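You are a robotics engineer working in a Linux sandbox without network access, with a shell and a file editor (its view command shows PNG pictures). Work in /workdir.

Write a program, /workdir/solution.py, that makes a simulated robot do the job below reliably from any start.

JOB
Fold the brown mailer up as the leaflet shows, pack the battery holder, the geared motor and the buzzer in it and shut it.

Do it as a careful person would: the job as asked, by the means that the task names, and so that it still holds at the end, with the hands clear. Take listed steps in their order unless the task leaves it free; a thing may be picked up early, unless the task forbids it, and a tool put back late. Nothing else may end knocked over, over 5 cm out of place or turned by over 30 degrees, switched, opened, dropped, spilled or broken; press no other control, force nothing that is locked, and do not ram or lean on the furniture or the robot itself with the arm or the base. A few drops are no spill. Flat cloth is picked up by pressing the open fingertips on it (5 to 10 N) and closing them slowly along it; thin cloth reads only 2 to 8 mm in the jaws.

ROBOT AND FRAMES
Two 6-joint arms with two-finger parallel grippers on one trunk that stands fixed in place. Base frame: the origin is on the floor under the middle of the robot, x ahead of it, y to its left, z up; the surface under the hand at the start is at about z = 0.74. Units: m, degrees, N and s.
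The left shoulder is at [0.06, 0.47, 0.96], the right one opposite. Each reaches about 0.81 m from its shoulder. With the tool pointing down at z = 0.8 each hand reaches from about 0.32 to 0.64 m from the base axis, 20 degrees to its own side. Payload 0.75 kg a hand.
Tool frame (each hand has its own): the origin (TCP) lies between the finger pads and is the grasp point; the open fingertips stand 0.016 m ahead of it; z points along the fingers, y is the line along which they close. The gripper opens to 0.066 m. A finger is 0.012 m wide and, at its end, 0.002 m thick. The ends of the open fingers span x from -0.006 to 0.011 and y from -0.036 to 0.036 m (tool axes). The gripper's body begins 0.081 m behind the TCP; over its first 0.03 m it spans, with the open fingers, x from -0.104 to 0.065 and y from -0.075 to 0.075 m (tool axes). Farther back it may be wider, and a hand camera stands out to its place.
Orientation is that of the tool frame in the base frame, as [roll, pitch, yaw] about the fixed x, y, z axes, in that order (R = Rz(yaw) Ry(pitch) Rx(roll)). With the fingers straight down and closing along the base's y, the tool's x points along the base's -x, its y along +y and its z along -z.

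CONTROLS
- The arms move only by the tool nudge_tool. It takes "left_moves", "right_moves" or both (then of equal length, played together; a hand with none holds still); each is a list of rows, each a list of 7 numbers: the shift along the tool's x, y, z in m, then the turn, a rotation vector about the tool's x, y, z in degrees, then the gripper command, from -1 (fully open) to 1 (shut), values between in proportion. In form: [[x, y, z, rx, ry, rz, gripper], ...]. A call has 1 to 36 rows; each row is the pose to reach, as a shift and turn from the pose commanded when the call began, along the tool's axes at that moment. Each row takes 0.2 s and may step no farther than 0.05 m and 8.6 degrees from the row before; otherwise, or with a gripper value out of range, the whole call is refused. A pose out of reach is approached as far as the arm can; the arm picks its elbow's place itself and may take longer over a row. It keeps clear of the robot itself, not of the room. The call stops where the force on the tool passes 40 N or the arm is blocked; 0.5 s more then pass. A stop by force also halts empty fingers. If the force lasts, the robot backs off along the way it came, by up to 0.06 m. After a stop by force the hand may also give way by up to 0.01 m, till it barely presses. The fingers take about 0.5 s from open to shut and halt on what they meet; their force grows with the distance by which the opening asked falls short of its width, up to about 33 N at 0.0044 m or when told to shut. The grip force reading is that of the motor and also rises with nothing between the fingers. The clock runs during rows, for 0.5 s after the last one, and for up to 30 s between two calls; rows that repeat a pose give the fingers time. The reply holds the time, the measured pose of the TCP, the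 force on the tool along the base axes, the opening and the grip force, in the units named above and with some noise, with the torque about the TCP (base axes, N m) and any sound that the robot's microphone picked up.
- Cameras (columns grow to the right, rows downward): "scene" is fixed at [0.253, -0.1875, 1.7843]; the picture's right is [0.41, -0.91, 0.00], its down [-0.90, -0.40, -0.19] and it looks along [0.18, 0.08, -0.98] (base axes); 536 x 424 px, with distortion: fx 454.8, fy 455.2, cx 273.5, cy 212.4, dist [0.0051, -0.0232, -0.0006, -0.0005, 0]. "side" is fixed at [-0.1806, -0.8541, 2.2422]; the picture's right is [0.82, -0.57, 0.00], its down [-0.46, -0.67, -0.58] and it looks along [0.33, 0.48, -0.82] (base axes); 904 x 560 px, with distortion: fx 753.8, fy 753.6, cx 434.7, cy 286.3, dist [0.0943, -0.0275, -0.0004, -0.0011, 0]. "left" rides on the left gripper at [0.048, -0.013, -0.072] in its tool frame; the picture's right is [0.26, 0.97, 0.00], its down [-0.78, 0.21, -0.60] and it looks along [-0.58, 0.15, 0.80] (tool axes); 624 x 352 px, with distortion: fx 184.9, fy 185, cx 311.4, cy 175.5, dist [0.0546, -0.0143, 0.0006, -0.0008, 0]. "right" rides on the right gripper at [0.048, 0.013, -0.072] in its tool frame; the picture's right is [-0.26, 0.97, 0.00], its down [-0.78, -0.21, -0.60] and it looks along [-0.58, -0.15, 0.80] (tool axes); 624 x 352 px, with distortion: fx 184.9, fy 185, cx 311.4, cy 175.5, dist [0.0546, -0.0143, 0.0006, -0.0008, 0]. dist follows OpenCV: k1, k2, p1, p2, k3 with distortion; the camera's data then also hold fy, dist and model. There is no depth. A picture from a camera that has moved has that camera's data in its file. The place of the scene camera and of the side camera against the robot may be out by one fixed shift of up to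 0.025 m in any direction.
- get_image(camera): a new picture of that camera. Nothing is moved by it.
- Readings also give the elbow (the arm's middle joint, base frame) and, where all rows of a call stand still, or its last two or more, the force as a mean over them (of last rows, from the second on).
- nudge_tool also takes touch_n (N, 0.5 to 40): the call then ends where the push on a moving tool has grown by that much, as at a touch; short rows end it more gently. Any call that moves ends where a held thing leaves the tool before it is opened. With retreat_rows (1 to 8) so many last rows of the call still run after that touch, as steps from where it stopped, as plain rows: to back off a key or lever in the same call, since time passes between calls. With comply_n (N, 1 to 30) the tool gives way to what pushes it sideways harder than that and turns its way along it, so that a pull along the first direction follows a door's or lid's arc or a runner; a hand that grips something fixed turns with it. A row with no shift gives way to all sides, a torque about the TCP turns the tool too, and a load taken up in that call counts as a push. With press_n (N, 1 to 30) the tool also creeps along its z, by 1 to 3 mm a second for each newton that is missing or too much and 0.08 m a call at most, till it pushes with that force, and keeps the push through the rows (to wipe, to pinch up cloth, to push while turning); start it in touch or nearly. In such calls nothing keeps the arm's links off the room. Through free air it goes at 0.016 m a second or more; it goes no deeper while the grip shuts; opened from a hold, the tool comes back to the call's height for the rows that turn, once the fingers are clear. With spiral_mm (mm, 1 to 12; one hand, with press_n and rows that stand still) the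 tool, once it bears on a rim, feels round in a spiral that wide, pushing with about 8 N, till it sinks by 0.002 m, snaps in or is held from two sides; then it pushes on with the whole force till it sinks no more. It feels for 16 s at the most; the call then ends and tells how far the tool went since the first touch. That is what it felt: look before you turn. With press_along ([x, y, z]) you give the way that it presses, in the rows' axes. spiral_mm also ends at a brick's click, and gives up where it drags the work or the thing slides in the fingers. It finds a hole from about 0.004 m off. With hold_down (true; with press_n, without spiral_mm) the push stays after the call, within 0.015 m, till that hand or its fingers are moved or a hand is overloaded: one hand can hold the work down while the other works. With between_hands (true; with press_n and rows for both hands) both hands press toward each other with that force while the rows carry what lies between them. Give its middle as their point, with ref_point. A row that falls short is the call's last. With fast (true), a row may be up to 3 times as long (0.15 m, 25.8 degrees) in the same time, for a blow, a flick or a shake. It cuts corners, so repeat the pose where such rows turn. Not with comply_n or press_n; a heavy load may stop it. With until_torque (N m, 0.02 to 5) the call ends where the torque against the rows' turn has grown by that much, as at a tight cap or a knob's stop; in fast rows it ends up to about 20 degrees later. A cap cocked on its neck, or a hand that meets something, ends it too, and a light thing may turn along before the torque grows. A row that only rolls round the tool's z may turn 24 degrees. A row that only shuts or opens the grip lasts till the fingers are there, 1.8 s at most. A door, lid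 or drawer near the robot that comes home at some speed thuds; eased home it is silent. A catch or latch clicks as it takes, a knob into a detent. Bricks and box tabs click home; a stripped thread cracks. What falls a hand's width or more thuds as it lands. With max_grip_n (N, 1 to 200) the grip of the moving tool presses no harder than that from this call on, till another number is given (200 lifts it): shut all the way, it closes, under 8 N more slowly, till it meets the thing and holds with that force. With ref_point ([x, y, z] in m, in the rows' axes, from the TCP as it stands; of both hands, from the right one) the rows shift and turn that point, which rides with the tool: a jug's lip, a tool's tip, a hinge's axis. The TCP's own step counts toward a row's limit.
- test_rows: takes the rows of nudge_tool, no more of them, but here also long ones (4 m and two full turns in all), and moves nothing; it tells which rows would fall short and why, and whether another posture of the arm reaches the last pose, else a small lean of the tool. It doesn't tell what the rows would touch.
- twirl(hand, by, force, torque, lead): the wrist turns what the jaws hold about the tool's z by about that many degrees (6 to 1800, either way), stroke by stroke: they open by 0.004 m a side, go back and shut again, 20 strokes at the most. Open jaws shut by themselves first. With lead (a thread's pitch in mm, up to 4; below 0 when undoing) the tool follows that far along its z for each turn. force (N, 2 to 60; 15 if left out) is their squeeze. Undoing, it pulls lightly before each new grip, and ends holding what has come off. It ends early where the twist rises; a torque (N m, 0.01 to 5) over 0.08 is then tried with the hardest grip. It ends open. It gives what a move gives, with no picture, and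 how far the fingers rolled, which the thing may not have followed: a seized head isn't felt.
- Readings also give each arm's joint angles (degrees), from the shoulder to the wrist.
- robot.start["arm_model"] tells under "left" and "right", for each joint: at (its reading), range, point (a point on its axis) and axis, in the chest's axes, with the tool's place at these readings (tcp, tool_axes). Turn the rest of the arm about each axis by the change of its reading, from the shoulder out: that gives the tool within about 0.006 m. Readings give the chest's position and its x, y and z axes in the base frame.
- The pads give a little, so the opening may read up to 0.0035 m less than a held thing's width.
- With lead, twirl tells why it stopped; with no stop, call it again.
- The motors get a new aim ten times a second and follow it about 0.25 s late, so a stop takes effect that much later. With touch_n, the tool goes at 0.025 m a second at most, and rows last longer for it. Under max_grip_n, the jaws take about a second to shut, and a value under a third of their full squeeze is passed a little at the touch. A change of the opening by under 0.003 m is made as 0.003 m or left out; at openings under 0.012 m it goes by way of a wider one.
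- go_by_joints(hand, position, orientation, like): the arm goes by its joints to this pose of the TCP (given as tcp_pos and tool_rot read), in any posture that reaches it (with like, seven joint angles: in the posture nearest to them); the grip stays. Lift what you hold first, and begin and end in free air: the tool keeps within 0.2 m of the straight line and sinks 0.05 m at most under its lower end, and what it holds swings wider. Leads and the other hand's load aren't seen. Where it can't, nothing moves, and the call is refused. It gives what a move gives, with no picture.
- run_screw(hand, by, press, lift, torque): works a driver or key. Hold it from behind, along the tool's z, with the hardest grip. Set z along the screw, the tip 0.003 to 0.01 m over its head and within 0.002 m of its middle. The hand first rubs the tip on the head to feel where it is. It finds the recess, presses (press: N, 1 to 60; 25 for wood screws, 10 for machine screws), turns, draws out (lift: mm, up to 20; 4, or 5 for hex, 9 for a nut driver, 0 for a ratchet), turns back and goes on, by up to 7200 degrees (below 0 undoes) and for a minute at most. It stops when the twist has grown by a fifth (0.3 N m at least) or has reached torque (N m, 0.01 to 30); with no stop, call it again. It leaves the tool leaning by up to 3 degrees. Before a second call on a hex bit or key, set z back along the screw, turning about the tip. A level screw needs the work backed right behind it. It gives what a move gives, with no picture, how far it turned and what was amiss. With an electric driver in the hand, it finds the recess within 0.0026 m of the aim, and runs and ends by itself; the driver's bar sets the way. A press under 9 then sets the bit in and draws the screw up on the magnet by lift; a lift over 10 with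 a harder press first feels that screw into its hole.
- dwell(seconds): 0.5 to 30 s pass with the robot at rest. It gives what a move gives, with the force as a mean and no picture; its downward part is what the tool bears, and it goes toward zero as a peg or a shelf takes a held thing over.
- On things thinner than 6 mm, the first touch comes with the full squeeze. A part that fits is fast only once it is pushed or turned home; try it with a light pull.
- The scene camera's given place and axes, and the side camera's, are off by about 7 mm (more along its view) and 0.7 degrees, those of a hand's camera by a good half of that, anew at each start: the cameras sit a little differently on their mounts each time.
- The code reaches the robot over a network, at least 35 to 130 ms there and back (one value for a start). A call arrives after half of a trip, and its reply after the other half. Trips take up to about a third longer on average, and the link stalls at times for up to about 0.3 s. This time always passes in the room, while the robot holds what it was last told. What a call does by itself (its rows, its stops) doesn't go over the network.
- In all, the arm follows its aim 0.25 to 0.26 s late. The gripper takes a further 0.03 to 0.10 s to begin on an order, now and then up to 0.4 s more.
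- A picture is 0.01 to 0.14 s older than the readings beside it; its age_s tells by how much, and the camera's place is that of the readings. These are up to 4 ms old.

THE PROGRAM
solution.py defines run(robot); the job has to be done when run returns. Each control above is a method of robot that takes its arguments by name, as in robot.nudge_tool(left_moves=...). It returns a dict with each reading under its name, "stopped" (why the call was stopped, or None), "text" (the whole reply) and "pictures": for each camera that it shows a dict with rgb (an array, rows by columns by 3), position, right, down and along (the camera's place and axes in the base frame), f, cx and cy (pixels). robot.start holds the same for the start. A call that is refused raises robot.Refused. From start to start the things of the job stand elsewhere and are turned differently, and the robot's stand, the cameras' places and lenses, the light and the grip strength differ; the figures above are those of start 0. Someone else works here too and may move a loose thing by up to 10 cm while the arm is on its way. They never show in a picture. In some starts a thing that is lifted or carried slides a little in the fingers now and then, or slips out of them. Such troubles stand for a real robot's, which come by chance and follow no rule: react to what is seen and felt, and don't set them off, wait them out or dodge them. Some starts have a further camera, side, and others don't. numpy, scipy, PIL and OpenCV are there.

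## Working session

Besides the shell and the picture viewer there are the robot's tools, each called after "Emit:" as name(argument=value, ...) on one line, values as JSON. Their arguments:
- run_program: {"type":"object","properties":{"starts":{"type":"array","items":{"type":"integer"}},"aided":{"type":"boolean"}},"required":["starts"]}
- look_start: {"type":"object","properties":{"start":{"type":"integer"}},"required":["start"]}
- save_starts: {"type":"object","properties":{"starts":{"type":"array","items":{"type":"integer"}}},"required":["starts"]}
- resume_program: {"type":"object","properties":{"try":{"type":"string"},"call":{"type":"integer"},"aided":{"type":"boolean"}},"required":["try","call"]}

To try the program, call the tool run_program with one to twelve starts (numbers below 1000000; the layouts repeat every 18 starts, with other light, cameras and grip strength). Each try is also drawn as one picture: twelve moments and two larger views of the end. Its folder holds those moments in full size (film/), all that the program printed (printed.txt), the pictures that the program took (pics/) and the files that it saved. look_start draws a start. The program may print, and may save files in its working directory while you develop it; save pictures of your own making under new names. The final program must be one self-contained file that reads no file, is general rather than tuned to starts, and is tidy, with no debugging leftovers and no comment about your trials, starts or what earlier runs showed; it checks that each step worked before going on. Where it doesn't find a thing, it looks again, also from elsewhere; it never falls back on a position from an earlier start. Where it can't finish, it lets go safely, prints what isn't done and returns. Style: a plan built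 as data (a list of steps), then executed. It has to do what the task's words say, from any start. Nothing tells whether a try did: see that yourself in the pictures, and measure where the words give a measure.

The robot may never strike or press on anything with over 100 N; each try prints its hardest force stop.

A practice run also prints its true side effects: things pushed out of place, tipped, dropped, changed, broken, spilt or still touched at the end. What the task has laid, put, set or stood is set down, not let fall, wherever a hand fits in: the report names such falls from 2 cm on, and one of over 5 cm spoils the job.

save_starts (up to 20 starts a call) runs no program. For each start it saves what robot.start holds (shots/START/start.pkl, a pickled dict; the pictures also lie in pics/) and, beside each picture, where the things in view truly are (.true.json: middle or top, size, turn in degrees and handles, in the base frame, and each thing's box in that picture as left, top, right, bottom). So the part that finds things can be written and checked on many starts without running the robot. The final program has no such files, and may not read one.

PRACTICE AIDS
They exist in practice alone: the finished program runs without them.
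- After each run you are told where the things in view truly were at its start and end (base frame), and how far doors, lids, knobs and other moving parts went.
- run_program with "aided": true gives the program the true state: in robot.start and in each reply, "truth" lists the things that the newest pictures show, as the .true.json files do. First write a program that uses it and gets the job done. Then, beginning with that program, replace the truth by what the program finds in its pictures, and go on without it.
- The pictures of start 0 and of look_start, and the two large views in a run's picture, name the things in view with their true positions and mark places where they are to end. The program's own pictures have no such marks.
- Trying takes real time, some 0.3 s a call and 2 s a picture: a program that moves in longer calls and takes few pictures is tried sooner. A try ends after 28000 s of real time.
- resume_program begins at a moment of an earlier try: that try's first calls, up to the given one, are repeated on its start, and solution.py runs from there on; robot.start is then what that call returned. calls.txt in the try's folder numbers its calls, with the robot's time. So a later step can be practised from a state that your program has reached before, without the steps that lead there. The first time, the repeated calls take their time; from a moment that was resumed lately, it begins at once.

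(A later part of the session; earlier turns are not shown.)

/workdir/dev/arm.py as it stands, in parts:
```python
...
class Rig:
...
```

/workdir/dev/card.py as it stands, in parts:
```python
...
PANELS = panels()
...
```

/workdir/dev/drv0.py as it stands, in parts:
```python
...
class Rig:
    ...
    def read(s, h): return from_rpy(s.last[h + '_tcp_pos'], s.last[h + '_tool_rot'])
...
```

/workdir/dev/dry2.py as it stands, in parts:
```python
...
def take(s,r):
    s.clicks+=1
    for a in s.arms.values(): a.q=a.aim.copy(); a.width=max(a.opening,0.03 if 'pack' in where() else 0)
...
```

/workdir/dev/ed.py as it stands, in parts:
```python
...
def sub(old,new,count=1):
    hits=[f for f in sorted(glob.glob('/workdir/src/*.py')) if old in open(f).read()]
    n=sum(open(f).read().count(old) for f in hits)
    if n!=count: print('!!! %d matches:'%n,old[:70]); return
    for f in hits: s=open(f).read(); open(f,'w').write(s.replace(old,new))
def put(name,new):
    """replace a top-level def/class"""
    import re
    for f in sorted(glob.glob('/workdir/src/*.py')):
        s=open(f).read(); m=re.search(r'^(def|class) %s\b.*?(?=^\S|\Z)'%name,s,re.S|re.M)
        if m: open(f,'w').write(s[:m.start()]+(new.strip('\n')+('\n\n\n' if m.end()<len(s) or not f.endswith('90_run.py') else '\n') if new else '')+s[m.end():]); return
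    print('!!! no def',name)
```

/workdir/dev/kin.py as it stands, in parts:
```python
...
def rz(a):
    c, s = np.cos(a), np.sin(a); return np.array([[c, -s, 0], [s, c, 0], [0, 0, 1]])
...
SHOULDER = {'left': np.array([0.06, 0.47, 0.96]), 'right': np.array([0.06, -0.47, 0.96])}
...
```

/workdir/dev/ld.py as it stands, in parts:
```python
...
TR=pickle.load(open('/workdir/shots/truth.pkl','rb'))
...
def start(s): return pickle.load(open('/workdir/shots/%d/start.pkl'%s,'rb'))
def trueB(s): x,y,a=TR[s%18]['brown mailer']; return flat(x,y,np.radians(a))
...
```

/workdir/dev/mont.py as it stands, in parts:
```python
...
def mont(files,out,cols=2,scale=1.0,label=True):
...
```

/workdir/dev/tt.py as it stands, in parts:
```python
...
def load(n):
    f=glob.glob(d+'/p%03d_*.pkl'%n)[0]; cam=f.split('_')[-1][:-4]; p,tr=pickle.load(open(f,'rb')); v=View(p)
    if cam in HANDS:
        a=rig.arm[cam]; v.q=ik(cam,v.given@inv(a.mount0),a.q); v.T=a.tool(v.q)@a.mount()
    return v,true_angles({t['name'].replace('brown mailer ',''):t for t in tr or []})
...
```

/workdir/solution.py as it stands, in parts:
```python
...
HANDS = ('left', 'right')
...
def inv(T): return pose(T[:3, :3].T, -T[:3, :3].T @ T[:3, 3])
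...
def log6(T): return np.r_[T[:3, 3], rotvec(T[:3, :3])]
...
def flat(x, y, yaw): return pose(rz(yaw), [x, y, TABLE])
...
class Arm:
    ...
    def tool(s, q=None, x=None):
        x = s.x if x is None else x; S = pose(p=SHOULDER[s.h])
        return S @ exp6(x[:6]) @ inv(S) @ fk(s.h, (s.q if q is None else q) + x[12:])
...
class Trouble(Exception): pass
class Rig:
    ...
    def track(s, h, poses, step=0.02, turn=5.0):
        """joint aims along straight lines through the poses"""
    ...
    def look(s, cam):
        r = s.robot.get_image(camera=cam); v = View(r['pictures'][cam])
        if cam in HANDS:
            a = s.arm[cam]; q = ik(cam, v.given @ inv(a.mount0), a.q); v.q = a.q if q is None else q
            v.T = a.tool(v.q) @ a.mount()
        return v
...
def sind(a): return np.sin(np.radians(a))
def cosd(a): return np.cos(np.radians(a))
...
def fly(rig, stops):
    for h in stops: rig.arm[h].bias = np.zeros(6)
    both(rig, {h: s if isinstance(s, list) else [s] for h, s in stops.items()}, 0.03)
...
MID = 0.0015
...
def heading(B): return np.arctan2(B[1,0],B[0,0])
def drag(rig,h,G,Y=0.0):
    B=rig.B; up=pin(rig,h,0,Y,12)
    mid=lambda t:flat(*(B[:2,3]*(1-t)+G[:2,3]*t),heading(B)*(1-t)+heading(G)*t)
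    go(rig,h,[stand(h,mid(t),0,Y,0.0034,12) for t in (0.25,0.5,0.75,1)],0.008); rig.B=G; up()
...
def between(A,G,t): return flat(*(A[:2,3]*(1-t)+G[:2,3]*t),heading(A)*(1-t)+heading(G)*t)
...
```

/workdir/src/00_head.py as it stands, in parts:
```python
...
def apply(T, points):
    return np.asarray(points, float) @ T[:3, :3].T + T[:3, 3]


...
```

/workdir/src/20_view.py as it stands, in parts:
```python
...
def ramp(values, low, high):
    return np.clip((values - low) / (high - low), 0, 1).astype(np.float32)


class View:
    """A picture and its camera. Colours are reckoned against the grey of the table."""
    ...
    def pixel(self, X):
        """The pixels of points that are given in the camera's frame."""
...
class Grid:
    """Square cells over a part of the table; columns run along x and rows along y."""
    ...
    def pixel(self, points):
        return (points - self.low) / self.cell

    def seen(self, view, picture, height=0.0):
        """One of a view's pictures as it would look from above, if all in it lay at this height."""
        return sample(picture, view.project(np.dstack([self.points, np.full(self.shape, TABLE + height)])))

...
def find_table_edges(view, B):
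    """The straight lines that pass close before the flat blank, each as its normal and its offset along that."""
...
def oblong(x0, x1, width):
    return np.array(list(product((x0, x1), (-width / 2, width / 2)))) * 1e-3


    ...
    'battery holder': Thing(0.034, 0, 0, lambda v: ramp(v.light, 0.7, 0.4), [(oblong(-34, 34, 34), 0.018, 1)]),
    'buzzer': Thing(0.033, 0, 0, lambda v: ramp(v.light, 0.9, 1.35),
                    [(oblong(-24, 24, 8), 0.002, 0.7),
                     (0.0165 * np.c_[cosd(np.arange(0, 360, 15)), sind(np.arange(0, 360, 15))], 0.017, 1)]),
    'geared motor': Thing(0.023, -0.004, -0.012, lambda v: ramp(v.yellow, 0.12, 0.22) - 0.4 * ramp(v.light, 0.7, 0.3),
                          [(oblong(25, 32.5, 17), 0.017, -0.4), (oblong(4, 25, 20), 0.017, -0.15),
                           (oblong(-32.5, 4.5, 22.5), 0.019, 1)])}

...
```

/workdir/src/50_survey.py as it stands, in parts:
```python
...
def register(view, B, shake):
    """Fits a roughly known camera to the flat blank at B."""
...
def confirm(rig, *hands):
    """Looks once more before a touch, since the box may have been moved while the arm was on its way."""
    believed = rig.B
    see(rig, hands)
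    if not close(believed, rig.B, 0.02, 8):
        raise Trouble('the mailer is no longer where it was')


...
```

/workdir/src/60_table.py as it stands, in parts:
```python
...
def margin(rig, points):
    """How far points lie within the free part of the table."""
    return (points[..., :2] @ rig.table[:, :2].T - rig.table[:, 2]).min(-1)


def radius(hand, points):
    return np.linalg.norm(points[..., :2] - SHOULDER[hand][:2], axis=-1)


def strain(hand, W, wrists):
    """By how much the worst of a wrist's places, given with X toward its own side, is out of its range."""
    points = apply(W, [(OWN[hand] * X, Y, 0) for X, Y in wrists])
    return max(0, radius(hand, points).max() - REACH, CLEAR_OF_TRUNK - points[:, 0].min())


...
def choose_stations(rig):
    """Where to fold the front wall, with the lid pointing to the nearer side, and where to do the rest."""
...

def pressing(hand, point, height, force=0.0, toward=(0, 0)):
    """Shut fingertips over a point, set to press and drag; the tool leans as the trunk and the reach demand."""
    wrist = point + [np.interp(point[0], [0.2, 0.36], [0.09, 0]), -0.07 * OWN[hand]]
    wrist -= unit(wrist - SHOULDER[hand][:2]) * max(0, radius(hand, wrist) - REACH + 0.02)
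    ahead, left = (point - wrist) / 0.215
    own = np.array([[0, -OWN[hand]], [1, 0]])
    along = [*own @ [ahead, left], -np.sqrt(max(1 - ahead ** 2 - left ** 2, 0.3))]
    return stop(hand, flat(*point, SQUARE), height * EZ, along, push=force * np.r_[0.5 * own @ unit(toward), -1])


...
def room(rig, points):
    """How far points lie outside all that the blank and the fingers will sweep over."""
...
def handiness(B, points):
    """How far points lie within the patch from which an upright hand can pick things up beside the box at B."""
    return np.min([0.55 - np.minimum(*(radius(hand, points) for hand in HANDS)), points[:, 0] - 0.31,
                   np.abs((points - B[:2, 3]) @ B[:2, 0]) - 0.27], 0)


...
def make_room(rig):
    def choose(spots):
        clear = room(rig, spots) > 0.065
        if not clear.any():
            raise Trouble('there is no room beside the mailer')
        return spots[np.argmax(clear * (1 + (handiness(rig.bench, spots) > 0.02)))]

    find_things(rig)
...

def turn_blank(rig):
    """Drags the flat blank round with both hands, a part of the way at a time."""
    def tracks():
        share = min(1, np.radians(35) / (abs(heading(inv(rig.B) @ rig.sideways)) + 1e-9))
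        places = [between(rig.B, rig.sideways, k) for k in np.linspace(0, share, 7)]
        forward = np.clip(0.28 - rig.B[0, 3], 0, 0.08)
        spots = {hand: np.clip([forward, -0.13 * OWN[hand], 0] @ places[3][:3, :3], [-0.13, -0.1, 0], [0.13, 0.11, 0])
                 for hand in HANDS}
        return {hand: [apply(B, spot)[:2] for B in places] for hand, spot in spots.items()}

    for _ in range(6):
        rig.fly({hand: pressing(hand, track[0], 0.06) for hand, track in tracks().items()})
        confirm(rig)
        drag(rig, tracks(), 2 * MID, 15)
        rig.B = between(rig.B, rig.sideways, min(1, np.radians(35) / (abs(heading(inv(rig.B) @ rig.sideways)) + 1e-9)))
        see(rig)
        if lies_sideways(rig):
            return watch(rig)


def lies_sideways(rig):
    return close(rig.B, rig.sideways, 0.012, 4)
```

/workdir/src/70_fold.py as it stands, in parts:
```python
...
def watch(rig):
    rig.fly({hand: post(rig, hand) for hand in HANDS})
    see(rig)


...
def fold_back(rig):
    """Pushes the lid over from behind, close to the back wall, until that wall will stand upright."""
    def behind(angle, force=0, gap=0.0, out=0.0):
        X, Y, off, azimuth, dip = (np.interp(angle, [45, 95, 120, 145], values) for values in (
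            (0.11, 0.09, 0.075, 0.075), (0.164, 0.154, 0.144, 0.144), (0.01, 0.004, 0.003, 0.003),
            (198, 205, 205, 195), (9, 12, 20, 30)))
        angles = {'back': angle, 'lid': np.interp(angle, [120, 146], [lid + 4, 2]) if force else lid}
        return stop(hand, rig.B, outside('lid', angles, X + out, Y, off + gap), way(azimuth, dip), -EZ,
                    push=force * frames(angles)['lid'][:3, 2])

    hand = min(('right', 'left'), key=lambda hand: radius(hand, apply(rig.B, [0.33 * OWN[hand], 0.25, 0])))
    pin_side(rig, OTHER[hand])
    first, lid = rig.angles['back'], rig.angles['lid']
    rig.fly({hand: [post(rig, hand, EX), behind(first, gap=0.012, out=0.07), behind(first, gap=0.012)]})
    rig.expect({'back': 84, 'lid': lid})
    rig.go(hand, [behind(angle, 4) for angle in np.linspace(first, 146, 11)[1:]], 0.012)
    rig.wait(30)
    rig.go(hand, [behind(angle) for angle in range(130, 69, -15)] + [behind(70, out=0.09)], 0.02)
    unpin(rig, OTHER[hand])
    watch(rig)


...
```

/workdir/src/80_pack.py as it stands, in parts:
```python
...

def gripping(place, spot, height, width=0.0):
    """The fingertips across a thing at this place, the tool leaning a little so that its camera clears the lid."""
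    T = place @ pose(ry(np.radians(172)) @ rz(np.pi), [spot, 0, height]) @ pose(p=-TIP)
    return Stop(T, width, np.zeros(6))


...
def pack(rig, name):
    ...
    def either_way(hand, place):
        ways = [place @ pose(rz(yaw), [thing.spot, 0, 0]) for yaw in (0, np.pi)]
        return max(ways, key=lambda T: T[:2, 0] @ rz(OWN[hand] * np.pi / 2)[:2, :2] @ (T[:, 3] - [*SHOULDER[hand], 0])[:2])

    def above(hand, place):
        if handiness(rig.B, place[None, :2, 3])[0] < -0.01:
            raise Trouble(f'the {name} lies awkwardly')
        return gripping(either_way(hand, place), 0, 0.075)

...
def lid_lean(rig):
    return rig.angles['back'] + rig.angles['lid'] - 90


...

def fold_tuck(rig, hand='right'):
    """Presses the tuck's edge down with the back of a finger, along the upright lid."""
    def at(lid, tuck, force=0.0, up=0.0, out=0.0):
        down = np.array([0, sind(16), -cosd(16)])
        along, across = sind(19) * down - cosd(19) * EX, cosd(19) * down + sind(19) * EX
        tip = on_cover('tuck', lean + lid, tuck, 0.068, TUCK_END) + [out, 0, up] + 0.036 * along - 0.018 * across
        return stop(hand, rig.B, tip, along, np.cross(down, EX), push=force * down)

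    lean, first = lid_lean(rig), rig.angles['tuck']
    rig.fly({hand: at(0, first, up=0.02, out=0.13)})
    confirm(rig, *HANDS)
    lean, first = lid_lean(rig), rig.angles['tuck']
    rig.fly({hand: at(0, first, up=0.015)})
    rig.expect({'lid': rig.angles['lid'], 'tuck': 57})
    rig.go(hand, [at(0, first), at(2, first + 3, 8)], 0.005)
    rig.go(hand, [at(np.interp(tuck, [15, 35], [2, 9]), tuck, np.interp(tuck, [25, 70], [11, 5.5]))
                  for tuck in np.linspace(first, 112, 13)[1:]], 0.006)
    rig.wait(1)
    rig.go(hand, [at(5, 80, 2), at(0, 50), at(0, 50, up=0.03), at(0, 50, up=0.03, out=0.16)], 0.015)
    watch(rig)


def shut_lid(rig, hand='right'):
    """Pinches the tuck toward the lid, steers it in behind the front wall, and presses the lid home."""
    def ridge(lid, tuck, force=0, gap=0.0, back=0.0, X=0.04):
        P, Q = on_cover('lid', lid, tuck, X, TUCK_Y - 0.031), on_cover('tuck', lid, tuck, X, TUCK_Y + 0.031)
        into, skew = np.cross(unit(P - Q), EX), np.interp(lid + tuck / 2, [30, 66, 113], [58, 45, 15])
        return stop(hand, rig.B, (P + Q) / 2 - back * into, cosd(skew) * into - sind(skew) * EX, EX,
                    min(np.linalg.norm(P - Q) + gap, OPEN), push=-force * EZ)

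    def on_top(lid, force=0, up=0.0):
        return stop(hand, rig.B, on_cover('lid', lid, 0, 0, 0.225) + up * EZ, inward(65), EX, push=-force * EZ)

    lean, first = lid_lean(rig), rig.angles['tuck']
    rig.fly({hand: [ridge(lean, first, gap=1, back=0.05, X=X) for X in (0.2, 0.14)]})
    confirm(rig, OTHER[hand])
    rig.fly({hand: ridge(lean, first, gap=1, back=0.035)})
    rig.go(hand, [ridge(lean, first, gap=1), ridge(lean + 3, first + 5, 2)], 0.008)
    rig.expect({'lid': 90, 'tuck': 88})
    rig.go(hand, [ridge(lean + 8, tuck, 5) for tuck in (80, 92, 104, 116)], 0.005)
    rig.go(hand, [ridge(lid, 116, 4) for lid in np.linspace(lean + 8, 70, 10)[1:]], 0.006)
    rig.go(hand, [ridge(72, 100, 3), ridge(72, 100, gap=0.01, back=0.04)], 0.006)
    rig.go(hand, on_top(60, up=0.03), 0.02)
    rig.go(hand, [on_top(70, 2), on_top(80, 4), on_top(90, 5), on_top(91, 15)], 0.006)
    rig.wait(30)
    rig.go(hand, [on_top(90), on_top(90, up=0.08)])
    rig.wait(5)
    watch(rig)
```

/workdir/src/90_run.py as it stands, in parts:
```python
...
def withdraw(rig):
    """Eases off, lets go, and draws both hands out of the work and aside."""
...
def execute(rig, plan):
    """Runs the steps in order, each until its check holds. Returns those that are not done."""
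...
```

```bash
cd /workdir; cat dev/harness.py dev/ld.py dev/ed.py dev/v.py dev/ov.py
```

```text
import pickle, os, time
DRY=False
np.set_printoptions(precision=1, suppress=True, linewidth=200)
class Spy:
    def __init__(s, robot, n=0): s.r = robot; s.n = n; s.start = robot.start; s.Refused = robot.Refused; s.truth = {}; s.log = []; s.rig = None
    def __getattr__(s, name):
        def f(**kw):
            r = getattr(s.r, name)(**kw); s.n += 1
            if name == 'get_image': pickle.dump((r['pictures'][kw['camera']], r.get('truth')), open('p%03d_%s.pkl' % (s.n, kw['camera']), 'wb'))
            if name == 'get_image': s.truth = {t['name'].replace('brown mailer ', ''): t for t in r.get('truth', [])}
            if name == 'nudge_tool' and getattr(s, 'rig', None):
                s.log.append({h: dict(n=s.n, cmd=a.q_cmd.copy(), aim=a.q_aim.copy(), side=a.side.copy(), pos=r[h + '_tcp_pos'], rot=r[h + '_tool_rot'], q=r[h + '_joint angles'], f=r[h + '_ft_force'], m=r[h + '_torque']) for h, a in s.rig.arm.items()}); pickle.dump(s.log, open('log.pkl', 'wb'))
            open('texts.txt','a').write('[%d] %s\n'%(s.n,r['text']))
            for l in r['text'].split('\n'):
                if any(w in l for w in ('sound','heard','click','short','reach','itself','stopped')): print('   [%d] %s' % (s.n, l[:300]))
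            return r
        return f
def checkpoint(rig, name, **state):
    import sys, types
    m = types.ModuleType(__name__); m.__dict__.update(globals()); sys.modules[__name__] = m
    spy = rig.robot; rig.robot = None
    pickle.dump((rig, spy.n, state), open('ck_%s.pkl' % name, 'wb')); rig.robot = spy
    print('CHECKPOINT', name, 'call', spy.n)
class _U(pickle.Unpickler):
    def find_class(s, m, n): return globals()[n] if n in globals() and not m.startswith(('numpy', 'scipy')) else super().find_class(m, n)
def restore(robot, path):
    rig, n, state = _U(open(path, 'rb')).load(); rig.robot = Spy(robot, n); rig.robot.rig = rig
    return rig, state
SHORT = {'front wall': 'F', 'back wall': 'Bk', 'lid': 'lid', 'tuck flap': 'tuck'}
def short(n): return SHORT.get(n) or ''.join(w[0] for w in n.split()).upper()
def show(rig, tag, cams=('scene',), B=None, quiet=False):
    T = {}
    for c in cams: rig.look(c); T.update(rig.robot.truth)
    m = T.get('brown mailer'); s = ''
    if m: s = 'M%s %s t%s' % (m['centre'], m['yaw'], m['tilt'])
    seen=rig.robot.__dict__.setdefault('seen',{}); new={n:t['now'] for n,t in sorted(T.items()) if 'now' in t and abs(t['now']-seen.get(n,0))>0.9}
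    if not quiet: seen.update(new); print('[%d] %s:' % (rig.robot.n, tag), s if s!=seen.get('M') else '', ' '.join('%s=%.0f' % (short(n), t) for n, t in new.items())); seen['M']=s or seen.get('M')
    return T
def truthB(tr):
    m = [t for t in tr if t['name'] == 'brown mailer'][0]
    return flat(m['centre'][0], m['centre'][1], np.radians(m['yaw']))
def true_angles(T):
    ren={'front wall':'front','back wall':'back','tuck flap':'tuck'}
    return {ren.get(n,n.replace(' wall top',' top').replace(' wall','').replace(' lid wing',' wing')):t['now'] for n,t in T.items() if 'now' in t}
def overlay(v,T,F,g):
    im=v.rgb[...,::-1].copy()
    for i,n in enumerate(NAMES):
        O=PANELS[n][3]; O=np.concatenate([np.linspace(a,b,8) for a,b in zip(O,np.roll(O,-1,0))]); X=apply(inv(T)@F[i],np.c_[O,0*O[:,0]+MID]); uv=v.pixel(X); ok=(X[:,2]>0.01)&(np.hypot(X[:,0],X[:,1])<2.05*X[:,2])
        for k in range(len(O)-1):
            if ok[k] and ok[k+1]: cv2.line(im,tuple((uv[k]*8).astype(int).tolist()),tuple((uv[k+1]*8).astype(int).tolist()),(255,0,0),1,cv2.LINE_AA,3)
    if g:
        r=((v.project(moved(F,g['panel'],g['p']),T)-g['uv'])*g['n']).sum(1)
        for u,e,s in zip(g['uv'],r,g['sigma']): cv2.circle(im,tuple(u.round().astype(int).tolist()),1,(0,255,0) if abs(e)<2.2*s else (0,0,255),-1)
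    if im.shape[1]!=624:
        c=v.project(F[0][:3,3][None]+[0,0,0.03],T)[0]; im=cv2.warpAffine(im,np.array([[.6,0,c[0]-187],[0,.6,c[1]-115]]),(624,352),flags=cv2.WARP_INVERSE_MAP|cv2.INTER_CUBIC)
    return im
def gauge(rig):
    if not hasattr(rig,'G'):
        import json
        _,_,st=_U(open('/workdir/runs/005_start14/ck_cal.pkl','rb')).load()
        rig.G=st['B']@inv(truthB(json.load(open('/workdir/shots/14/pics/000_scene.true.json'))['things']))
    return rig.G
def cheat(rig,tag,cams=('side',),quiet=False):
    T=show(rig,tag,cams,quiet=quiet)
    if 'brown mailer' in T: rig.B=gauge(rig)@truthB(T.values()); rig.ang={**getattr(rig,'ang',{}),**true_angles(T)}
    return T
def state(rig,h,finger=None): return '%s F%s'%(tip_of(rig,h,work(rig.B),finger)*1e3,felt(rig.arm[h]))
def rel(rig,h,name,finger=None):
    W=work(rig.B); p=apply(W,tip_of(rig,h,W,finger)*[OWN[h],1,1]); return apply(inv(rig.B@frames(rig.ang)[name]),p)*1e3
import glob,pickle,json,sys,os,time
for _f in sorted(glob.glob('/workdir/src/*.py')): exec(compile(open(_f).read(),_f,'exec'))
np.set_printoptions(precision=2,suppress=True,linewidth=200)
TR=pickle.load(open('/workdir/shots/truth.pkl','rb'))
for _s in range(18): TR[_s]=TR[_s+18]={**TR[_s],**TR[_s+18]}
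def start(s): return pickle.load(open('/workdir/shots/%d/start.pkl'%s,'rb'))
def trueB(s): x,y,a=TR[s%18]['brown mailer']; return flat(x,y,np.radians(a))
sys.path.insert(0,'/workdir/dev'); from mont import mont
if os.path.exists('/tmp/a.png'): os.remove('/tmp/a.png')
import glob
def sub(old,new,count=1):
    hits=[f for f in sorted(glob.glob('/workdir/src/*.py')) if old in open(f).read()]
    n=sum(open(f).read().count(old) for f in hits)
    if n!=count: print('!!! %d matches:'%n,old[:70]); return
    for f in hits: s=open(f).read(); open(f,'w').write(s.replace(old,new))
def put(name,new):
    """replace a top-level def/class"""
    import re
    for f in sorted(glob.glob('/workdir/src/*.py')):
        s=open(f).read(); m=re.search(r'^(def|class) %s\b.*?(?=^\S|\Z)'%name,s,re.S|re.M)
        if m: open(f,'w').write(s[:m.start()]+(new.strip('\n')+('\n\n\n' if m.end()<len(s) or not f.endswith('90_run.py') else '\n') if new else '')+s[m.end():]); return
    print('!!! no def',name)
# usage: v.py RUNPREFIX cols scale n1 n2 ... (call numbers; a-b for range)
import sys,glob,pickle,os;sys.path.insert(0,'/workdir/dev')
from mont import *
if os.path.exists('/tmp/a.png'): os.remove('/tmp/a.png')
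d=sorted(glob.glob('/workdir/runs/'+sys.argv[1]+'*'))[-1]; ims=[]
for a in sys.argv[4:]:
    cam=''
    if ':' in a: a,cam=a.split(':')
    r=a.split('-')
    for n in range(int(r[0]),int(r[-1])+1):
        for f in glob.glob(d+'/p%03d_%s*.pkl'%(n,cam)):
            p,_=pickle.load(open(f,'rb')); im=p['rgb'][...,::-1].copy()
            if 'side' in f or 'scene' in f:
                X=np.array([0.36,0,0.8])-p['position']; u=p['f']*np.array([X@p['right'],X@p['down']])/(X@p['along'])+[p['cx'],p['cy']]
                k=1.25*p['f']/(X@p['along'])/500; im=cv2.warpAffine(im,np.array([[k*.64,0,u[0]-312*k*.64],[0,k*.64,u[1]-176*k*.64]]),(624,352),flags=cv2.WARP_INVERSE_MAP|cv2.INTER_CUBIC)
                im=(255*(im/255.)**0.8).astype(np.uint8)
            cv2.putText(im,f.split('/')[-1][1:-4],(3,18),0,0.7,(0,0,255),2); ims.append(im)
mont(ims,'/tmp/a.png',int(sys.argv[2]),float(sys.argv[3]))
def overlay(v,rgb,T,B,angles,crop=0.55):
    im=(255*(rgb[...,::-1]/255.)**0.8).astype(np.uint8); F=placed(B,angles); M=np.array([[1.,0,0],[0,1,0]])
    if T[2,3]>1.5:
        c=v.project(B[None,:3,3]+[0.02,0,0.03],T)[0]; k=624/crop/1.3/(v.focal[0]/(T[2,3]-TABLE)); M=np.array([[k,0,312-k*c[0]],[0,k,176-k*c[1]]]); im=cv2.warpAffine(im,M,(624,352),flags=cv2.INTER_CUBIC)
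    px=lambda uv:uv@M[:,:2].T+M[:,2]
    for i,p in enumerate(PANELS.values()):
        O=p.outline; O=np.concatenate([np.linspace(a,b,8) for a,b in zip(O,np.roll(O,-1,0))]); X=apply(inv(T)@F[i],np.c_[O,0*O[:,0]+MID]); uv=px(v.pixel(X)); ok=(X[:,2]>0.01)&(np.hypot(X[:,0],X[:,1])<2.05*X[:,2])
        for k in range(len(O)-1):
            if ok[k] and ok[k+1] and k%2: cv2.line(im,tuple((uv[k]*8).astype(int).tolist()),tuple((uv[k+1]*8).astype(int).tolist()),(255,0,0),1,cv2.LINE_AA,3)
    g=sight_marks(v,T,F,angles,3)
    if g:
        for u,e,s in zip(px(g.uv),misses(v,T,g,moved(F,g.panel,g.point)),g.sigma): cv2.circle(im,tuple(u.round().astype(int).tolist()),2,(0,255,0) if abs(e)<2.2*s else (0,0,255),-1)
    return im
```

```bash
cd /workdir; cat dev/dry2.py; ls runs | tail -5; ls runs/057_start14 | head; du -sh runs; df -h . | tail -1
```

```text
# dry run of src over layouts: reach and clearances.  usage: dry2.py [-q] starts...
import sys; exec(open('/workdir/dev/ld.py').read()); from clear import parts,sdf,cloud
CL=cloud(PANELS); QUIET='-q' in sys.argv
class Fake:
    Refused=KeyError
    def __init__(s,n): s.start=start(n); s.n=0; s.t=0; s.pics=0
    def __getattr__(s,name):
        def f(**kw):
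            s.n+=1; s.t+=kw.get('seconds',0)+0.5
            for k in ('left_moves','right_moves'):
                if k in kw:
                    r=np.array([[0]*7]+kw[k]); T=[exp6(np.r_[x[:3],np.radians(x[3:6])]) for x in r]; d=np.array([log6(inv(a)@b) for a,b in zip(T,T[1:])])
                    if np.linalg.norm(d[:,:3],axis=1).max()>0.049 or np.degrees(np.linalg.norm(d[:,3:],axis=1).max())>8.3: print('   ROW TOO LONG',where(),np.degrees(np.linalg.norm(d[:,3:],axis=1).max()))
            s.t+=0.2*len(kw.get('left_moves',kw.get('right_moves',[])))
            return dict(stopped=None,text='')
        return f
def where():
    import inspect
    return '<'.join('%s:%d'%(f.function,f.lineno) for f in inspect.stack(0) if '/src/' in f.filename and '40_arm' not in f.filename and '90_run' not in f.filename)[:44]
def take(s,r):
    s.clicks+=1
    for a in s.arms.values(): a.q=a.aim.copy(); a.width=max(a.opening,0.03 if 'pack' in where() else 0)
Rig.take=take; Rig.look=lambda s,c:None; _play=Rig.play
def play(rig,paths,**kw):
    near={}; now={h:rig.arms[h].row() for h in HANDS}; paths={h:np.array(p) for h,p in paths.items()}; N=max(map(len,paths.values())); w=where()
    import inspect; flying=any(f.function in('fly','pack','unpin','withdraw','leave_front') for f in inspect.stack(0))
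    def note(k,d,lim,f):
        if d<lim and d<near.get(k[:2],(9,))[0]: near[k[:2]]=(d,k[2],f)
    for f in np.linspace(0,1,min(N,4 if QUIET else 10)+1)[1:]:
        H={}
        for h in HANDS:
            row=now[h] if h not in paths else np.array([np.interp(f*len(paths[h]),np.arange(len(paths[h])+1),c) for c in np.r_[[now[h]],paths[h]].T])
            wr=chain(h,row[:6])[3][:3,3]
            if h in paths: note((h[0],'DECK','wrist'),np.hypot(max(wr[0]-0.176,0),max(abs(wr[2]-0.882)-0.02,0))-0.07,0.005,f)
            H[h]=(rig.arms[h].tool(row[:6]),parts(h,row[6]))
        for h,(T,PP) in H.items():
            for pn,(E,pts) in PP.items():
                W=apply(T,pts)
                if h in paths:
                    if not pn.startswith('tip'): note((h[0],'table',pn),W[:,2].min()-0.74,0.0 if pn[:3]=='fin' else 0.004,f)
                    note((h[0],'deck',pn),np.maximum(W[:,0]-0.176,np.abs(W[:,2]-0.882)-0.02).min(),0.006,f)
                if h=='left' and np.linalg.norm(T[:3,3]-H['right'][0][:3,3])<0.3:
                    Q=apply(inv(H['right'][0]),W)
                    for qn,(E2,_) in H['right'][1].items(): note(('l','HAND',pn+'/'+qn),sdf(E2,Q).min(),0.004,f)
            if not flying or h not in paths or QUIET and 'pack' not in w: continue
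            F=frames(rig.angles)
            for name,C in CL.items():
                Q=apply(inv(T)@rig.B@F[name],C)
                for pn,(E,pts) in PP.items(): note((h[0],name,pn),sdf(E,Q).min()-0.0015,0.003 if pn[:3]!='tip' else -0.001,f)
    q5=min(np.degrees(np.abs(p[:,4]).min()) for p in paths.values()); q3=min(np.degrees(p[:,2].min()) for p in paths.values())
    s=' '.join('%s.%s:%s %.0f@%.1f'%(h,p,n,d*1e3,f) for (h,n),(d,p,f) in near.items())+(' q5=%.0f'%q5 if q5<15 else '')+(' q3=%.0f'%q3 if q3<36 else '')
    if s: print('  ',w,s)
    _play(rig,paths,**kw)
Rig.play=play
def see(rig,hands=HANDS): rig.unsure=[]; rig.robot.pics+=1+len(hands)
def covered(*a): return 1
def find_thing(view,name,window=None):
    if window: return RIG.things[name],1
    x,y,a=TR[S][name]; return flat(x,y,np.radians(a)),1
def survey(rig):
    B=rig.B=trueB(S); rig.angles=dict.fromkeys(CREASES,0.); v=View(rig.robot.start['pictures']['scene']); v.T=register(v,B,(0.02,0.012)).cameras[0]; stand_aside(rig)
    for arm in rig.arms.values():
        q=arm.aim
        for look in LOOKS: rig.swing(arm.hand,looking_at(arm,B,*look))
        rig.swing(arm.hand,q)
    rig.table=np.r_[find_table_edges(v,B),[(-1,0,-apply(B,CORNERS)[:,0].max())]]
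_slide=slide
def slide(rig,name,choose): a=rig.things[name][:2,3]; _slide(rig,name,choose); print('   slid',name,a,rig.things[name][:2,3])
xyz=lambda B:'(%.3f %.3f %.0f)'%(*B[:2,3],np.degrees(heading(B)))
for S in map(int,[a for a in sys.argv[1:] if a[0]!='-']):
    print('start',S); RIG=Rig(Fake(S)); u=execute(RIG,build_plan()); withdraw(RIG); print('  =>',xyz(RIG.sideways),xyz(RIG.bench),[x.what for x in u][:1],RIG.robot.n,RIG.robot.pics,round(RIG.robot.t))
053_start14
054_start14
055_start14
056_start14
057_start14
calls.txt
ck_in.pkl
ck_tuck.pkl
ck_wings.pkl
film
film.png
log.pkl
p244_scene.pkl
p245_right.pkl
p248_side.pkl
1.1G	runs
/dev/vda        252G  2.7G   79G   4% /
```

```bash
cd /workdir; cat > /tmp/e.py <<'E'
exec(open('/workdir/dev/ed.py').read())
sub("""        return max(ways, key=lambda T: T[:2, 0] @ rz(OWN[hand] * np.pi / 2)[:2, :2] @ (T[:, 3] - [*SHOULDER[hand], 0])[:2])
""","""        easiest = rz(-OWN[hand] * np.radians(120)) @ (place[:3, 3] - SHOULDER[hand])
        return max(ways, key=lambda T: T[:3, 0] @ easiest)
""")
E
python3 /tmp/e.py; sed -i 's/gripping(\([a-z_]*\), 0, /gripping(\1, /g; s/gripping(either_way(hand, place), 0, /gripping(either_way(hand, place), /; s/OWN\[hand\]), 0, \(0\.035\|OVER_WALLS\|0\.1\)/OWN[hand]), \1/g; s/def gripping(place, spot, height/def gripping(place, height/; s/\[spot, 0, height\]) @ pose(p=-TIP)/height * EZ) @ pose(p=-TIP)/' src/80_pack.py; grep -n "gripping" src/80_pack.py
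cat > /tmp/t.py <<'E'
exec(open('/workdir/dev/ld.py').read())
class F: pass
ims=[]
for S in map(int,sys.argv[1:]):
    r=F(); r.start=start(S); rig=Rig(r)
    B=rig.B=trueB(S); v=View(r.start['pictures']['scene']); v.T=register(v,B,(0.02,0.012)).cameras[0]
    rig.table=np.r_[find_table_edges(v,B),[(-1,0,-apply(B,CORNERS)[:,0].max())]]; choose_stations(rig); print(rig.table,TR[S])
    g=Grid((0.0,-0.7),(0.95,0.7),0.002); im=np.nan_to_num(np.dstack([g.seen(v,r.start['pictures']['scene']['rgb'][...,k].astype(np.float32)) for k in (2,1,0)])).astype(np.uint8).copy()
    P=g.points[::5,::5].reshape(-1,2); R=room(rig,P); M=margin(rig,P); H=handiness(rig.bench,P)
    for p,a,m,h in zip(P,R,M,H):
        if m>0.045 and min(radius('left',p),radius('right',p))<0.68 and a>0.04: cv2.circle(im,tuple(g.pixel(p).astype(int).tolist()),1,(0,255,0) if a>0.065 and h>0.02 else (255,0,0) if a>0.065 else (0,0,255),-1)
    for T,c in ((rig.sideways,(0,0,255)),(rig.bench,(255,0,0))):
        for p in PANELS.values(): cv2.polylines(im,[g.pixel(apply(T,np.c_[p.outline,0*p.outline[:,0]])[:,:2]).astype(np.int32)],True,c)
    ims.append(np.ascontiguousarray(im.transpose(1,0,2)[::-1,::-1]))
mont(ims,'/tmp/a.png',2,1)
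E
python3 /tmp/t.py 4 15
```

```text
6:def gripping(place, height, width=0.0):
29:        return gripping(either_way(hand, place), 0.075)
48:    rig.go(hand, gripping(place, 0.03, OPEN), 0.02)
50:    rig.go(hand, gripping(place, 0.005, thing.width + 0.024), 0.006)
51:    rig.go(hand, [gripping(place, 0.005)] * 4, max_grip_n=20)
58:    rig.go(hand, [gripping(place, 0.03), gripping(over(0.27 * OWN[hand]), 0.035)], 0.015)
62:    rig.go(hand, [gripping(over(0.15 * OWN[hand]), OVER_WALLS), gripping(goal, OVER_WALLS)], 0.015)
64:    rig.go(hand, gripping(goal, 0.03), 0.012)
65:    rig.go(hand, gripping(goal, 0.0085), 0.005)
68:    rig.go(hand, [gripping(goal, 0.0085, width)] * 3)
69:    rig.go(hand, gripping(goal, OVER_WALLS, width), 0.012)
72:    rig.fly({hand: gripping(over(0.27 * OWN[hand]), 0.1, OPEN)})
[[ 1.    0.    0.19]
 [ 0.84  0.54  0.26]
 [ 1.    0.    0.2 ]
 [-1.    0.   -0.69]] {'brown mailer': (0.419, 0.112, -49.0), 'battery holder': (0.301, 0.464, -82.0), 'geared motor': (0.551, -0.252, 146.0), 'buzzer': (0.479, -0.16, -127.0)}
[[ 1.    0.04  0.17]
 [ 0.86  0.52  0.18]
 [ 1.    0.    0.14]
 [-1.    0.   -0.61]] {'brown mailer': (0.344, 0.047, -45.0), 'battery holder': (0.252, 0.407, -169.0), 'geared motor': (0.602, -0.047, -83.0), 'buzzer': (0.614, -0.194, -165.0)}
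```

View /tmp/a.png

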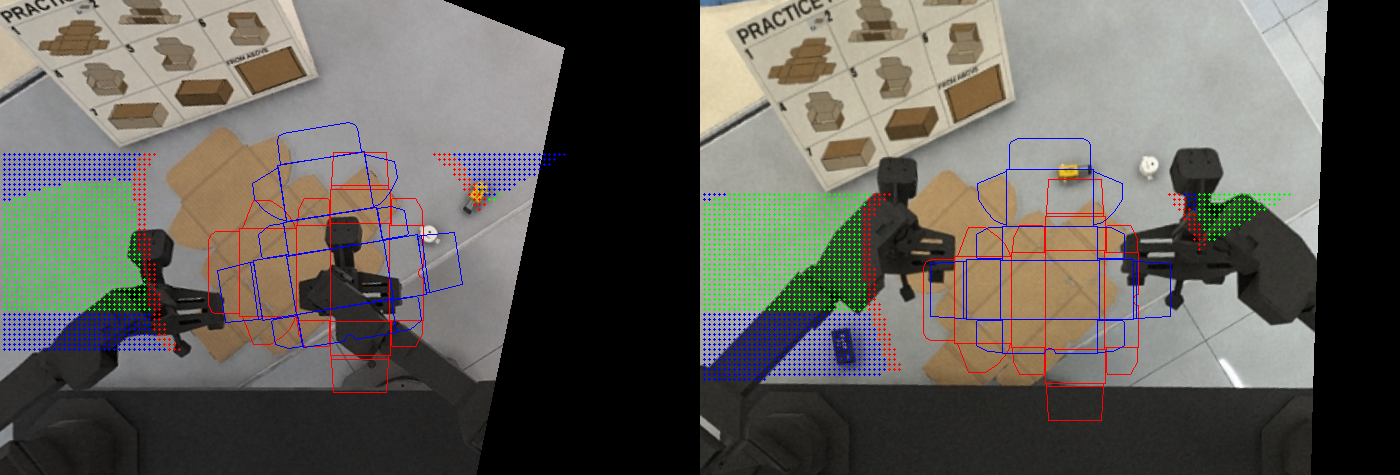

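```bash
cd /workdir; cat > /tmp/e.py <<'E'
exec(open('/workdir/dev/ed.py').read())
sub("""        clear = room(rig, spots) > 0.065
        if not clear.any():
            raise Trouble('there is no room beside the mailer')
        return spots[np.argmax(clear * (1 + (handiness(rig.bench, spots) > 0.02)))]
""","""        clear = np.minimum(room(rig, spots), 0.065)
        if not (clear > 0.045).any():
            raise Trouble('there is no room beside the mailer')
        return spots[np.argmax(clear + 0.005 * (handiness(rig.bench, spots) > 0.02))]
""")
b="""    'buzzer': Thing(0.033, 0, 0, lambda v: ramp(v.light, 0.9, 1.35),
                    [(oblong(-24, 24, 8), 0.002, 0.7),
                     (0.0165 * np.c_[cosd(np.arange(0, 360, 15)), sind(np.arange(0, 360, 15))], 0.017, 1)])"""
sub(b+",\n","")
sub("(oblong(-32.5, 4.5, 22.5), 0.019, 1)])}","(oblong(-32.5, 4.5, 22.5), 0.019, 1)]),\n"+b+"}")
put('turn_blank','''
def turn_blank(rig):
    """Drags the flat blank round with both hands, a part of the way at a time."""
    def stage():
        share = min(1, np.radians(35) / (abs(heading(inv(rig.B) @ rig.sideways)) + 1e-9))
        return [between(rig.B, rig.sideways, k) for k in np.linspace(0, share, 7)]

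    def tracks(places):
        forward = np.clip(0.28 - rig.B[0, 3], 0, 0.08)
        spots = {hand: np.clip([forward, -0.13 * OWN[hand], 0] @ places[3][:3, :3], [-0.13, -0.1, 0], [0.13, 0.11, 0])
                 for hand in HANDS}
        return {hand: [apply(B, spot)[:2] for B in places] for hand, spot in spots.items()}

    for _ in range(6):
        rig.fly({hand: pressing(hand, track[0], 0.06) for hand, track in tracks(stage()).items()})
        confirm(rig)
        drag(rig, tracks(stage()), 2 * MID, 15)
        rig.B = stage()[-1]
        see(rig)
        if lies_sideways(rig):
            return watch(rig)
''')
E
python3 /tmp/e.py
cat > dev/spy.py <<'E'


# ======================================================================== dev harness (never in the final file)
import pickle, os, sys, types, inspect, traceback, time
np.set_printoptions(precision=1, suppress=True, linewidth=200)
def LOG(*a): print(*a, file=open('log.txt', 'a'))
def _where():
    skip = ('f', '_where', 'play', 'both', 'go', 'fly', 'take', 'look', 'execute', 'run', '_run', 'act', 'see', '<listcomp>', '<module>', '<lambda>', 'wait')
    fs = [f for f in inspect.stack(0) if f.frame.f_globals is globals() and f.function not in skip]
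    return '<'.join('%s:%d' % (f.function, f.lineno) for f in fs)
def true_angles(T):
    ren = {'front wall': 'front', 'back wall': 'back', 'tuck flap': 'tuck'}
    return {ren.get(n, n.replace(' wall top', ' top').replace(' wall', '').replace(' lid wing', ' wing')): t['now'] for n, t in T.items() if 'now' in t}
def short(n): return n if ' ' not in n else ''.join(w[0] for w in n.split()).upper()
class Spy:
    def __init__(s, robot, n=0): s.r = robot; s.n = n; s.start = robot.start; s.Refused = robot.Refused; s.truth = {}; s.rig = None; s.clock = 0
    def __getattr__(s, name):
        def f(**kw):
            try: r = getattr(s.r, name)(**kw)
            except s.Refused as e: LOG('   REFUSED', name, _where(), str(e)[:200]); s.n += COUNT_REFUSED; raise
            s.n += 1; s.clock = r.get('clock', s.clock)
            if name == 'get_image':
                pickle.dump((r['pictures'][kw['camera']], r.get('truth')), open('p%03d_%s.pkl' % (s.n, kw['camera']), 'wb'))
                s.truth.update({t['name'].replace('brown mailer ', ''): {**t, 'n': s.n} for t in r.get('truth', [])})
            line = '[%d] %.0fs %s %s' % (s.n, s.clock, kw.get('camera', name[:5]), _where())
            if name != 'get_image' and s.rig:
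                for h, a in s.rig.arms.items():
                    if h + '_moves' in kw or name == 'dwell' or kw.get('hand') == h:
                        a.take(r); B = s.rig.B if s.rig.B is not None else np.eye(4); p = apply(inv(B) @ a.tool(), TIP); aim = apply(inv(B) @ a.tool(a.aim), TIP)
                        line += ' | %s %s off%s F%s w%.1f' % (h[0], p * 1e3, (p - aim) * 1e3, np.round(np.array(r[h + '_ft_force']) @ B[:3, :3]).astype(int), a.width * 1e3)
            print(line, file=open('moves.txt', 'a')); print('[%d] %s' % (s.n, r['text']), file=open('texts.txt', 'a'))
            for l in r['text'].split('\n'):
                if any(w in l for w in ('sound', 'heard', 'click', 'short', 'reach', 'itself', 'stopped')): LOG('   [%d] %s: %s' % (s.n, _where(), l[:200]))
            return r
        return f
COUNT_REFUSED = 0
def _dump(obj, path):
    m = types.ModuleType(__name__); m.__dict__.update(globals()); sys.modules[__name__] = m; pickle.dump(obj, open(path, 'wb'))
def checkpoint(rig, name):
    spy = rig.robot; rig.robot = None; fm = {h: a.finger_marks for h, a in rig.arms.items()}
    for a in rig.arms.values(): a.finger_marks = []
    _dump((rig, spy.n), name + '.pkl'); rig.robot = spy
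    for h, a in rig.arms.items(): a.finger_marks = fm[h]
class _U(pickle.Unpickler):
    def find_class(s, m, n): return globals()[n] if n in globals() and not m.startswith(('numpy', 'scipy')) else super().find_class(m, n)
def xyz(B): return '(%.3f %.3f %.1f)' % (*B[:2, 3], np.degrees(heading(B)))
def true_place(rig, name):
    t = rig.robot.truth.get(name)
    return t and flat(*t.get('centre', t.get('top', t.get('middle')))[:2], np.radians(t['yaw']))
def versus(rig, name, T):
    P = true_place(rig, name)
    if P is None or rig.B is None: return ''
    if not hasattr(rig, 'G'): rig.G = rig.B @ inv(true_place(rig, 'brown mailer'))
    D = inv(rig.G @ P) @ T; tilt = rig.robot.truth[name].get('tilt', 0)
    return 'err(%.1f %.1f %.1f)' % (*D[:2, 3] * 1e3, np.degrees(heading(D))) + (' tilt%s' % tilt if tilt else '')
_see, _fit_card, _find_thing, _plan, _covered, _register = see, fit_card, find_thing, build_plan, covered, register
FITS = []
def fit_card(*a, **k): FITS.append(_fit_card(*a, **k)); return FITS[-1]
def see(rig, hands=HANDS):
    checkpoint(rig, 's%03d' % (rig.robot.n + 1)); had = getattr(rig, 'logged', {}); FITS.clear(); t0 = time.process_time()
    try: _see(rig, hands)
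    finally:
        T = true_angles(rig.robot.truth); n = rig.robot.n
        show = [c for c in CREASES if abs(rig.angles[c] - had.get(c, (0, 0))[0]) > 2.5 or abs(T.get(c, 0) - had.get(c, (0, 0))[1]) > 2.5]
        rig.logged = {**had, **{c: (rig.angles[c], T.get(c, 0)) for c in show}}
        LOG(' [%d] %s' % (n - len(hands), _where().split('<')[-1]), xyz(rig.B), versus(rig, 'brown mailer', rig.B), ','.join('%d/%d' % (f.good.sum(), f.expected.sum()) for f in FITS),
            ' '.join('%s=%.0f' % (short(c), rig.angles[c]) + ('(%.0f)' % T[c] if c in T else '') for c in show))
def register(view, B, shake):
    f = _register(view, B, shake); D = log6(inv(B) @ f.cameras[0] @ inv(view.T) @ B); print('[%d] reg %d/%d' % (RIG.robot.n, f.good.sum(), f.expected.sum()), D[:3] * 1e3, np.degrees(D[3:]), file=open('moves.txt', 'a')); return f
def find_thing(view, name, window=WORKSPACE):
    T, s = _find_thing(view, name, window); LOG(' [%d] %s %.2f' % (RIG.robot.n, name, s), xyz(T), versus(RIG, name, T)); return T, s
def covered(*a):
    c = _covered(*a); LOG(' [%d] covered %.2f' % (RIG.robot.n, c)); return c
class Enough(BaseException): pass
def build_plan():
    def wrap(i, step):
        def act(rig):
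            if i > LAST: checkpoint(rig, 'ck%02d' % i); LOG('STEP', i, 'call', rig.robot.n, '(not run)'); raise Enough
            first = not os.path.exists('ck%02d.pkl' % i)
            if first: checkpoint(rig, 'ck%02d' % i)
            LOG('STEP' if first else 'AGAIN', i, step.what, 'call', rig.robot.n, 't=%.0f' % rig.robot.clock)
            try: step.act(rig)
            except Trouble as e: LOG('   TROUBLE [%d]' % rig.robot.n, str(e)[:150], ['%s:%d' % (f.name, f.lineno) for f in traceback.extract_tb(e.__traceback__)][1:4]); raise
            if i == 0: LOG('  ', xyz(rig.B), versus(rig, 'brown mailer', rig.B), *('%s %s' % (h, np.degrees(a.flaws[12:])) for h, a in rig.arms.items()))
            if i == 1: LOG('  ', xyz(rig.sideways), xyz(rig.bench), np.round(rig.table, 2).tolist())
        return step._replace(act=act)
    return [wrap(i, step) for i, step in enumerate(_plan())][FIRST:]
def run(robot):
    global RIG
    if RESUME: rig, n = _U(open(RESUME, 'rb')).load(); rig.robot = Spy(robot, n)
    else: rig = Rig(Spy(robot))
    RIG = rig.robot.rig = rig
    try: undone = execute(rig, build_plan())
    except Enough: return
    withdraw(rig); rig.look('scene')
    LOG('END', [s.what for s in undone][:1], 'calls', rig.robot.n, 't=%.0f' % rig.robot.clock, ' '.join('%s=%.0f' % (short(c), a) for c, a in true_angles(rig.robot.truth).items()))
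    print('Not done: ' + undone[0].what if undone else 'done')
E
cat > dev/build.py <<'E'
# build.py [spy [last=N] [resume=RUNPREFIX:STEP]]
import sys,glob,pickle,re
s=''.join(open(f).read() for f in sorted(glob.glob('/workdir/src/*.py')))
if sys.argv[1:]:
    o=dict(a.split('=') for a in sys.argv[2:]); res,first=None,0
    if 'resume' in o:
        r,first=o['resume'].split(':'); d=sorted(glob.glob('/workdir/runs/%s*'%r))[-1]; res='%s/ck%02d.pkl'%(d,int(first))
        print(d.split('/')[-1],re.findall(r'STEP %d .*'%int(first),open(d+'/log.txt').read()))
    s+=open('/workdir/dev/spy.py').read()+'RESUME, FIRST, LAST = %r, %d, %d\n'%(res,int(first),int(o.get('last',99)))
open('/workdir/solution.py','w').write(s); compile(s,'s','exec')
E
python3 dev/dry2.py -q 4 7 17
```

```text
start 4
   slid buzzer [ 0.48 -0.16] [ 0.64 -0.21]
   unpin:34<fold_front:145  q3=36
   watch:11<fold_side:307  q5=15
   slid battery holder [0.3  0.46] [0.34 0.46]
   slid buzzer [ 0.64 -0.21] [ 0.54 -0.26]
shut the lid: a place is beyond the reach of the right hand
shut the lid: a place is beyond the reach of the right hand
shut the lid: a place is beyond the reach of the right hand
shut the lid: a place is beyond the reach of the right hand
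  => (0.405 -0.020 0) (0.395 0.020 -81) ['shut the lid'] 292 104 929
start 7
   slid battery holder [0.23 0.26] [0.34 0.3 ]
   slid buzzer [ 0.65 -0.17] [ 0.55 -0.3 ]
  => (0.350 -0.050 0) (0.370 -0.000 -90) [] 254 97 931
start 17
   slid buzzer [ 0.58 -0.15] [ 0.56 -0.3 ]
  => (0.350 -0.050 0) (0.370 -0.000 -90) [] 248 97 916
```

```bash
cd /workdir; cat > /tmp/e.py <<'E'
exec(open('/workdir/dev/ed.py').read())
sub("""    hand = min(('right', 'left'), key=lambda hand: radius(hand, apply(rig.B, [0.33 * OWN[hand], 0.25, 0])))
""","""    hand = lid_hand(rig)
""")
sub("""def pressing(hand,""","""def lid_hand(rig):
    \"\"\"The hand that gets behind the lid more easily.\"\"\"
    return min(('right', 'left'), key=lambda hand: strain(hand, rig.bench, BEHIND_LID))


def pressing(hand,""")
sub("def fold_tuck(rig, hand='right'):","def fold_tuck(rig):")
sub("def shut_lid(rig, hand='right'):","def shut_lid(rig):")
sub("""    lean, first = lid_lean(rig), rig.angles['tuck']
    rig.fly({hand: at(0, first, up=0.02""","""    hand, lean, first = lid_hand(rig), lid_lean(rig), rig.angles['tuck']
    rig.fly({hand: at(0, first, up=0.02""")
sub("""    lean, first = lid_lean(rig), rig.angles['tuck']
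    rig.fly({hand: [ridge""","""    hand, lean, first = lid_hand(rig), lid_lean(rig), rig.angles['tuck']
    rig.fly({hand: [ridge""")
E
python3 /tmp/e.py; python3 dev/dry2.py -q 4 15 5; python3 dev/build.py spy last=3
```

```text
start 4
   slid buzzer [ 0.48 -0.16] [ 0.64 -0.21]
   unpin:34<fold_front:145  q3=36
   watch:11<fold_side:307  q5=15
   slid battery holder [0.3  0.46] [0.34 0.46]
   slid buzzer [ 0.64 -0.21] [ 0.54 -0.26]
  => (0.405 -0.020 0) (0.395 0.020 -81) [] 260 97 943
start 15
   slid geared motor [ 0.6  -0.05] [ 0.48 -0.32]
   slid battery holder [0.25 0.41] [0.34 0.41]
   slid buzzer [ 0.61 -0.19] [ 0.55 -0.3 ]
  => (0.350 -0.050 0) (0.370 -0.000 -90) [] 261 97 950
start 5
   slid battery holder [0.27 0.31] [0.33 0.37]
   slid buzzer [ 0.48 -0.23] [ 0.51 -0.3 ]
   slid geared motor [ 0.68 -0.19] [ 0.57 -0.39]
  => (0.350 -0.050 0) (0.370 -0.000 -90) [] 260 97 940
```

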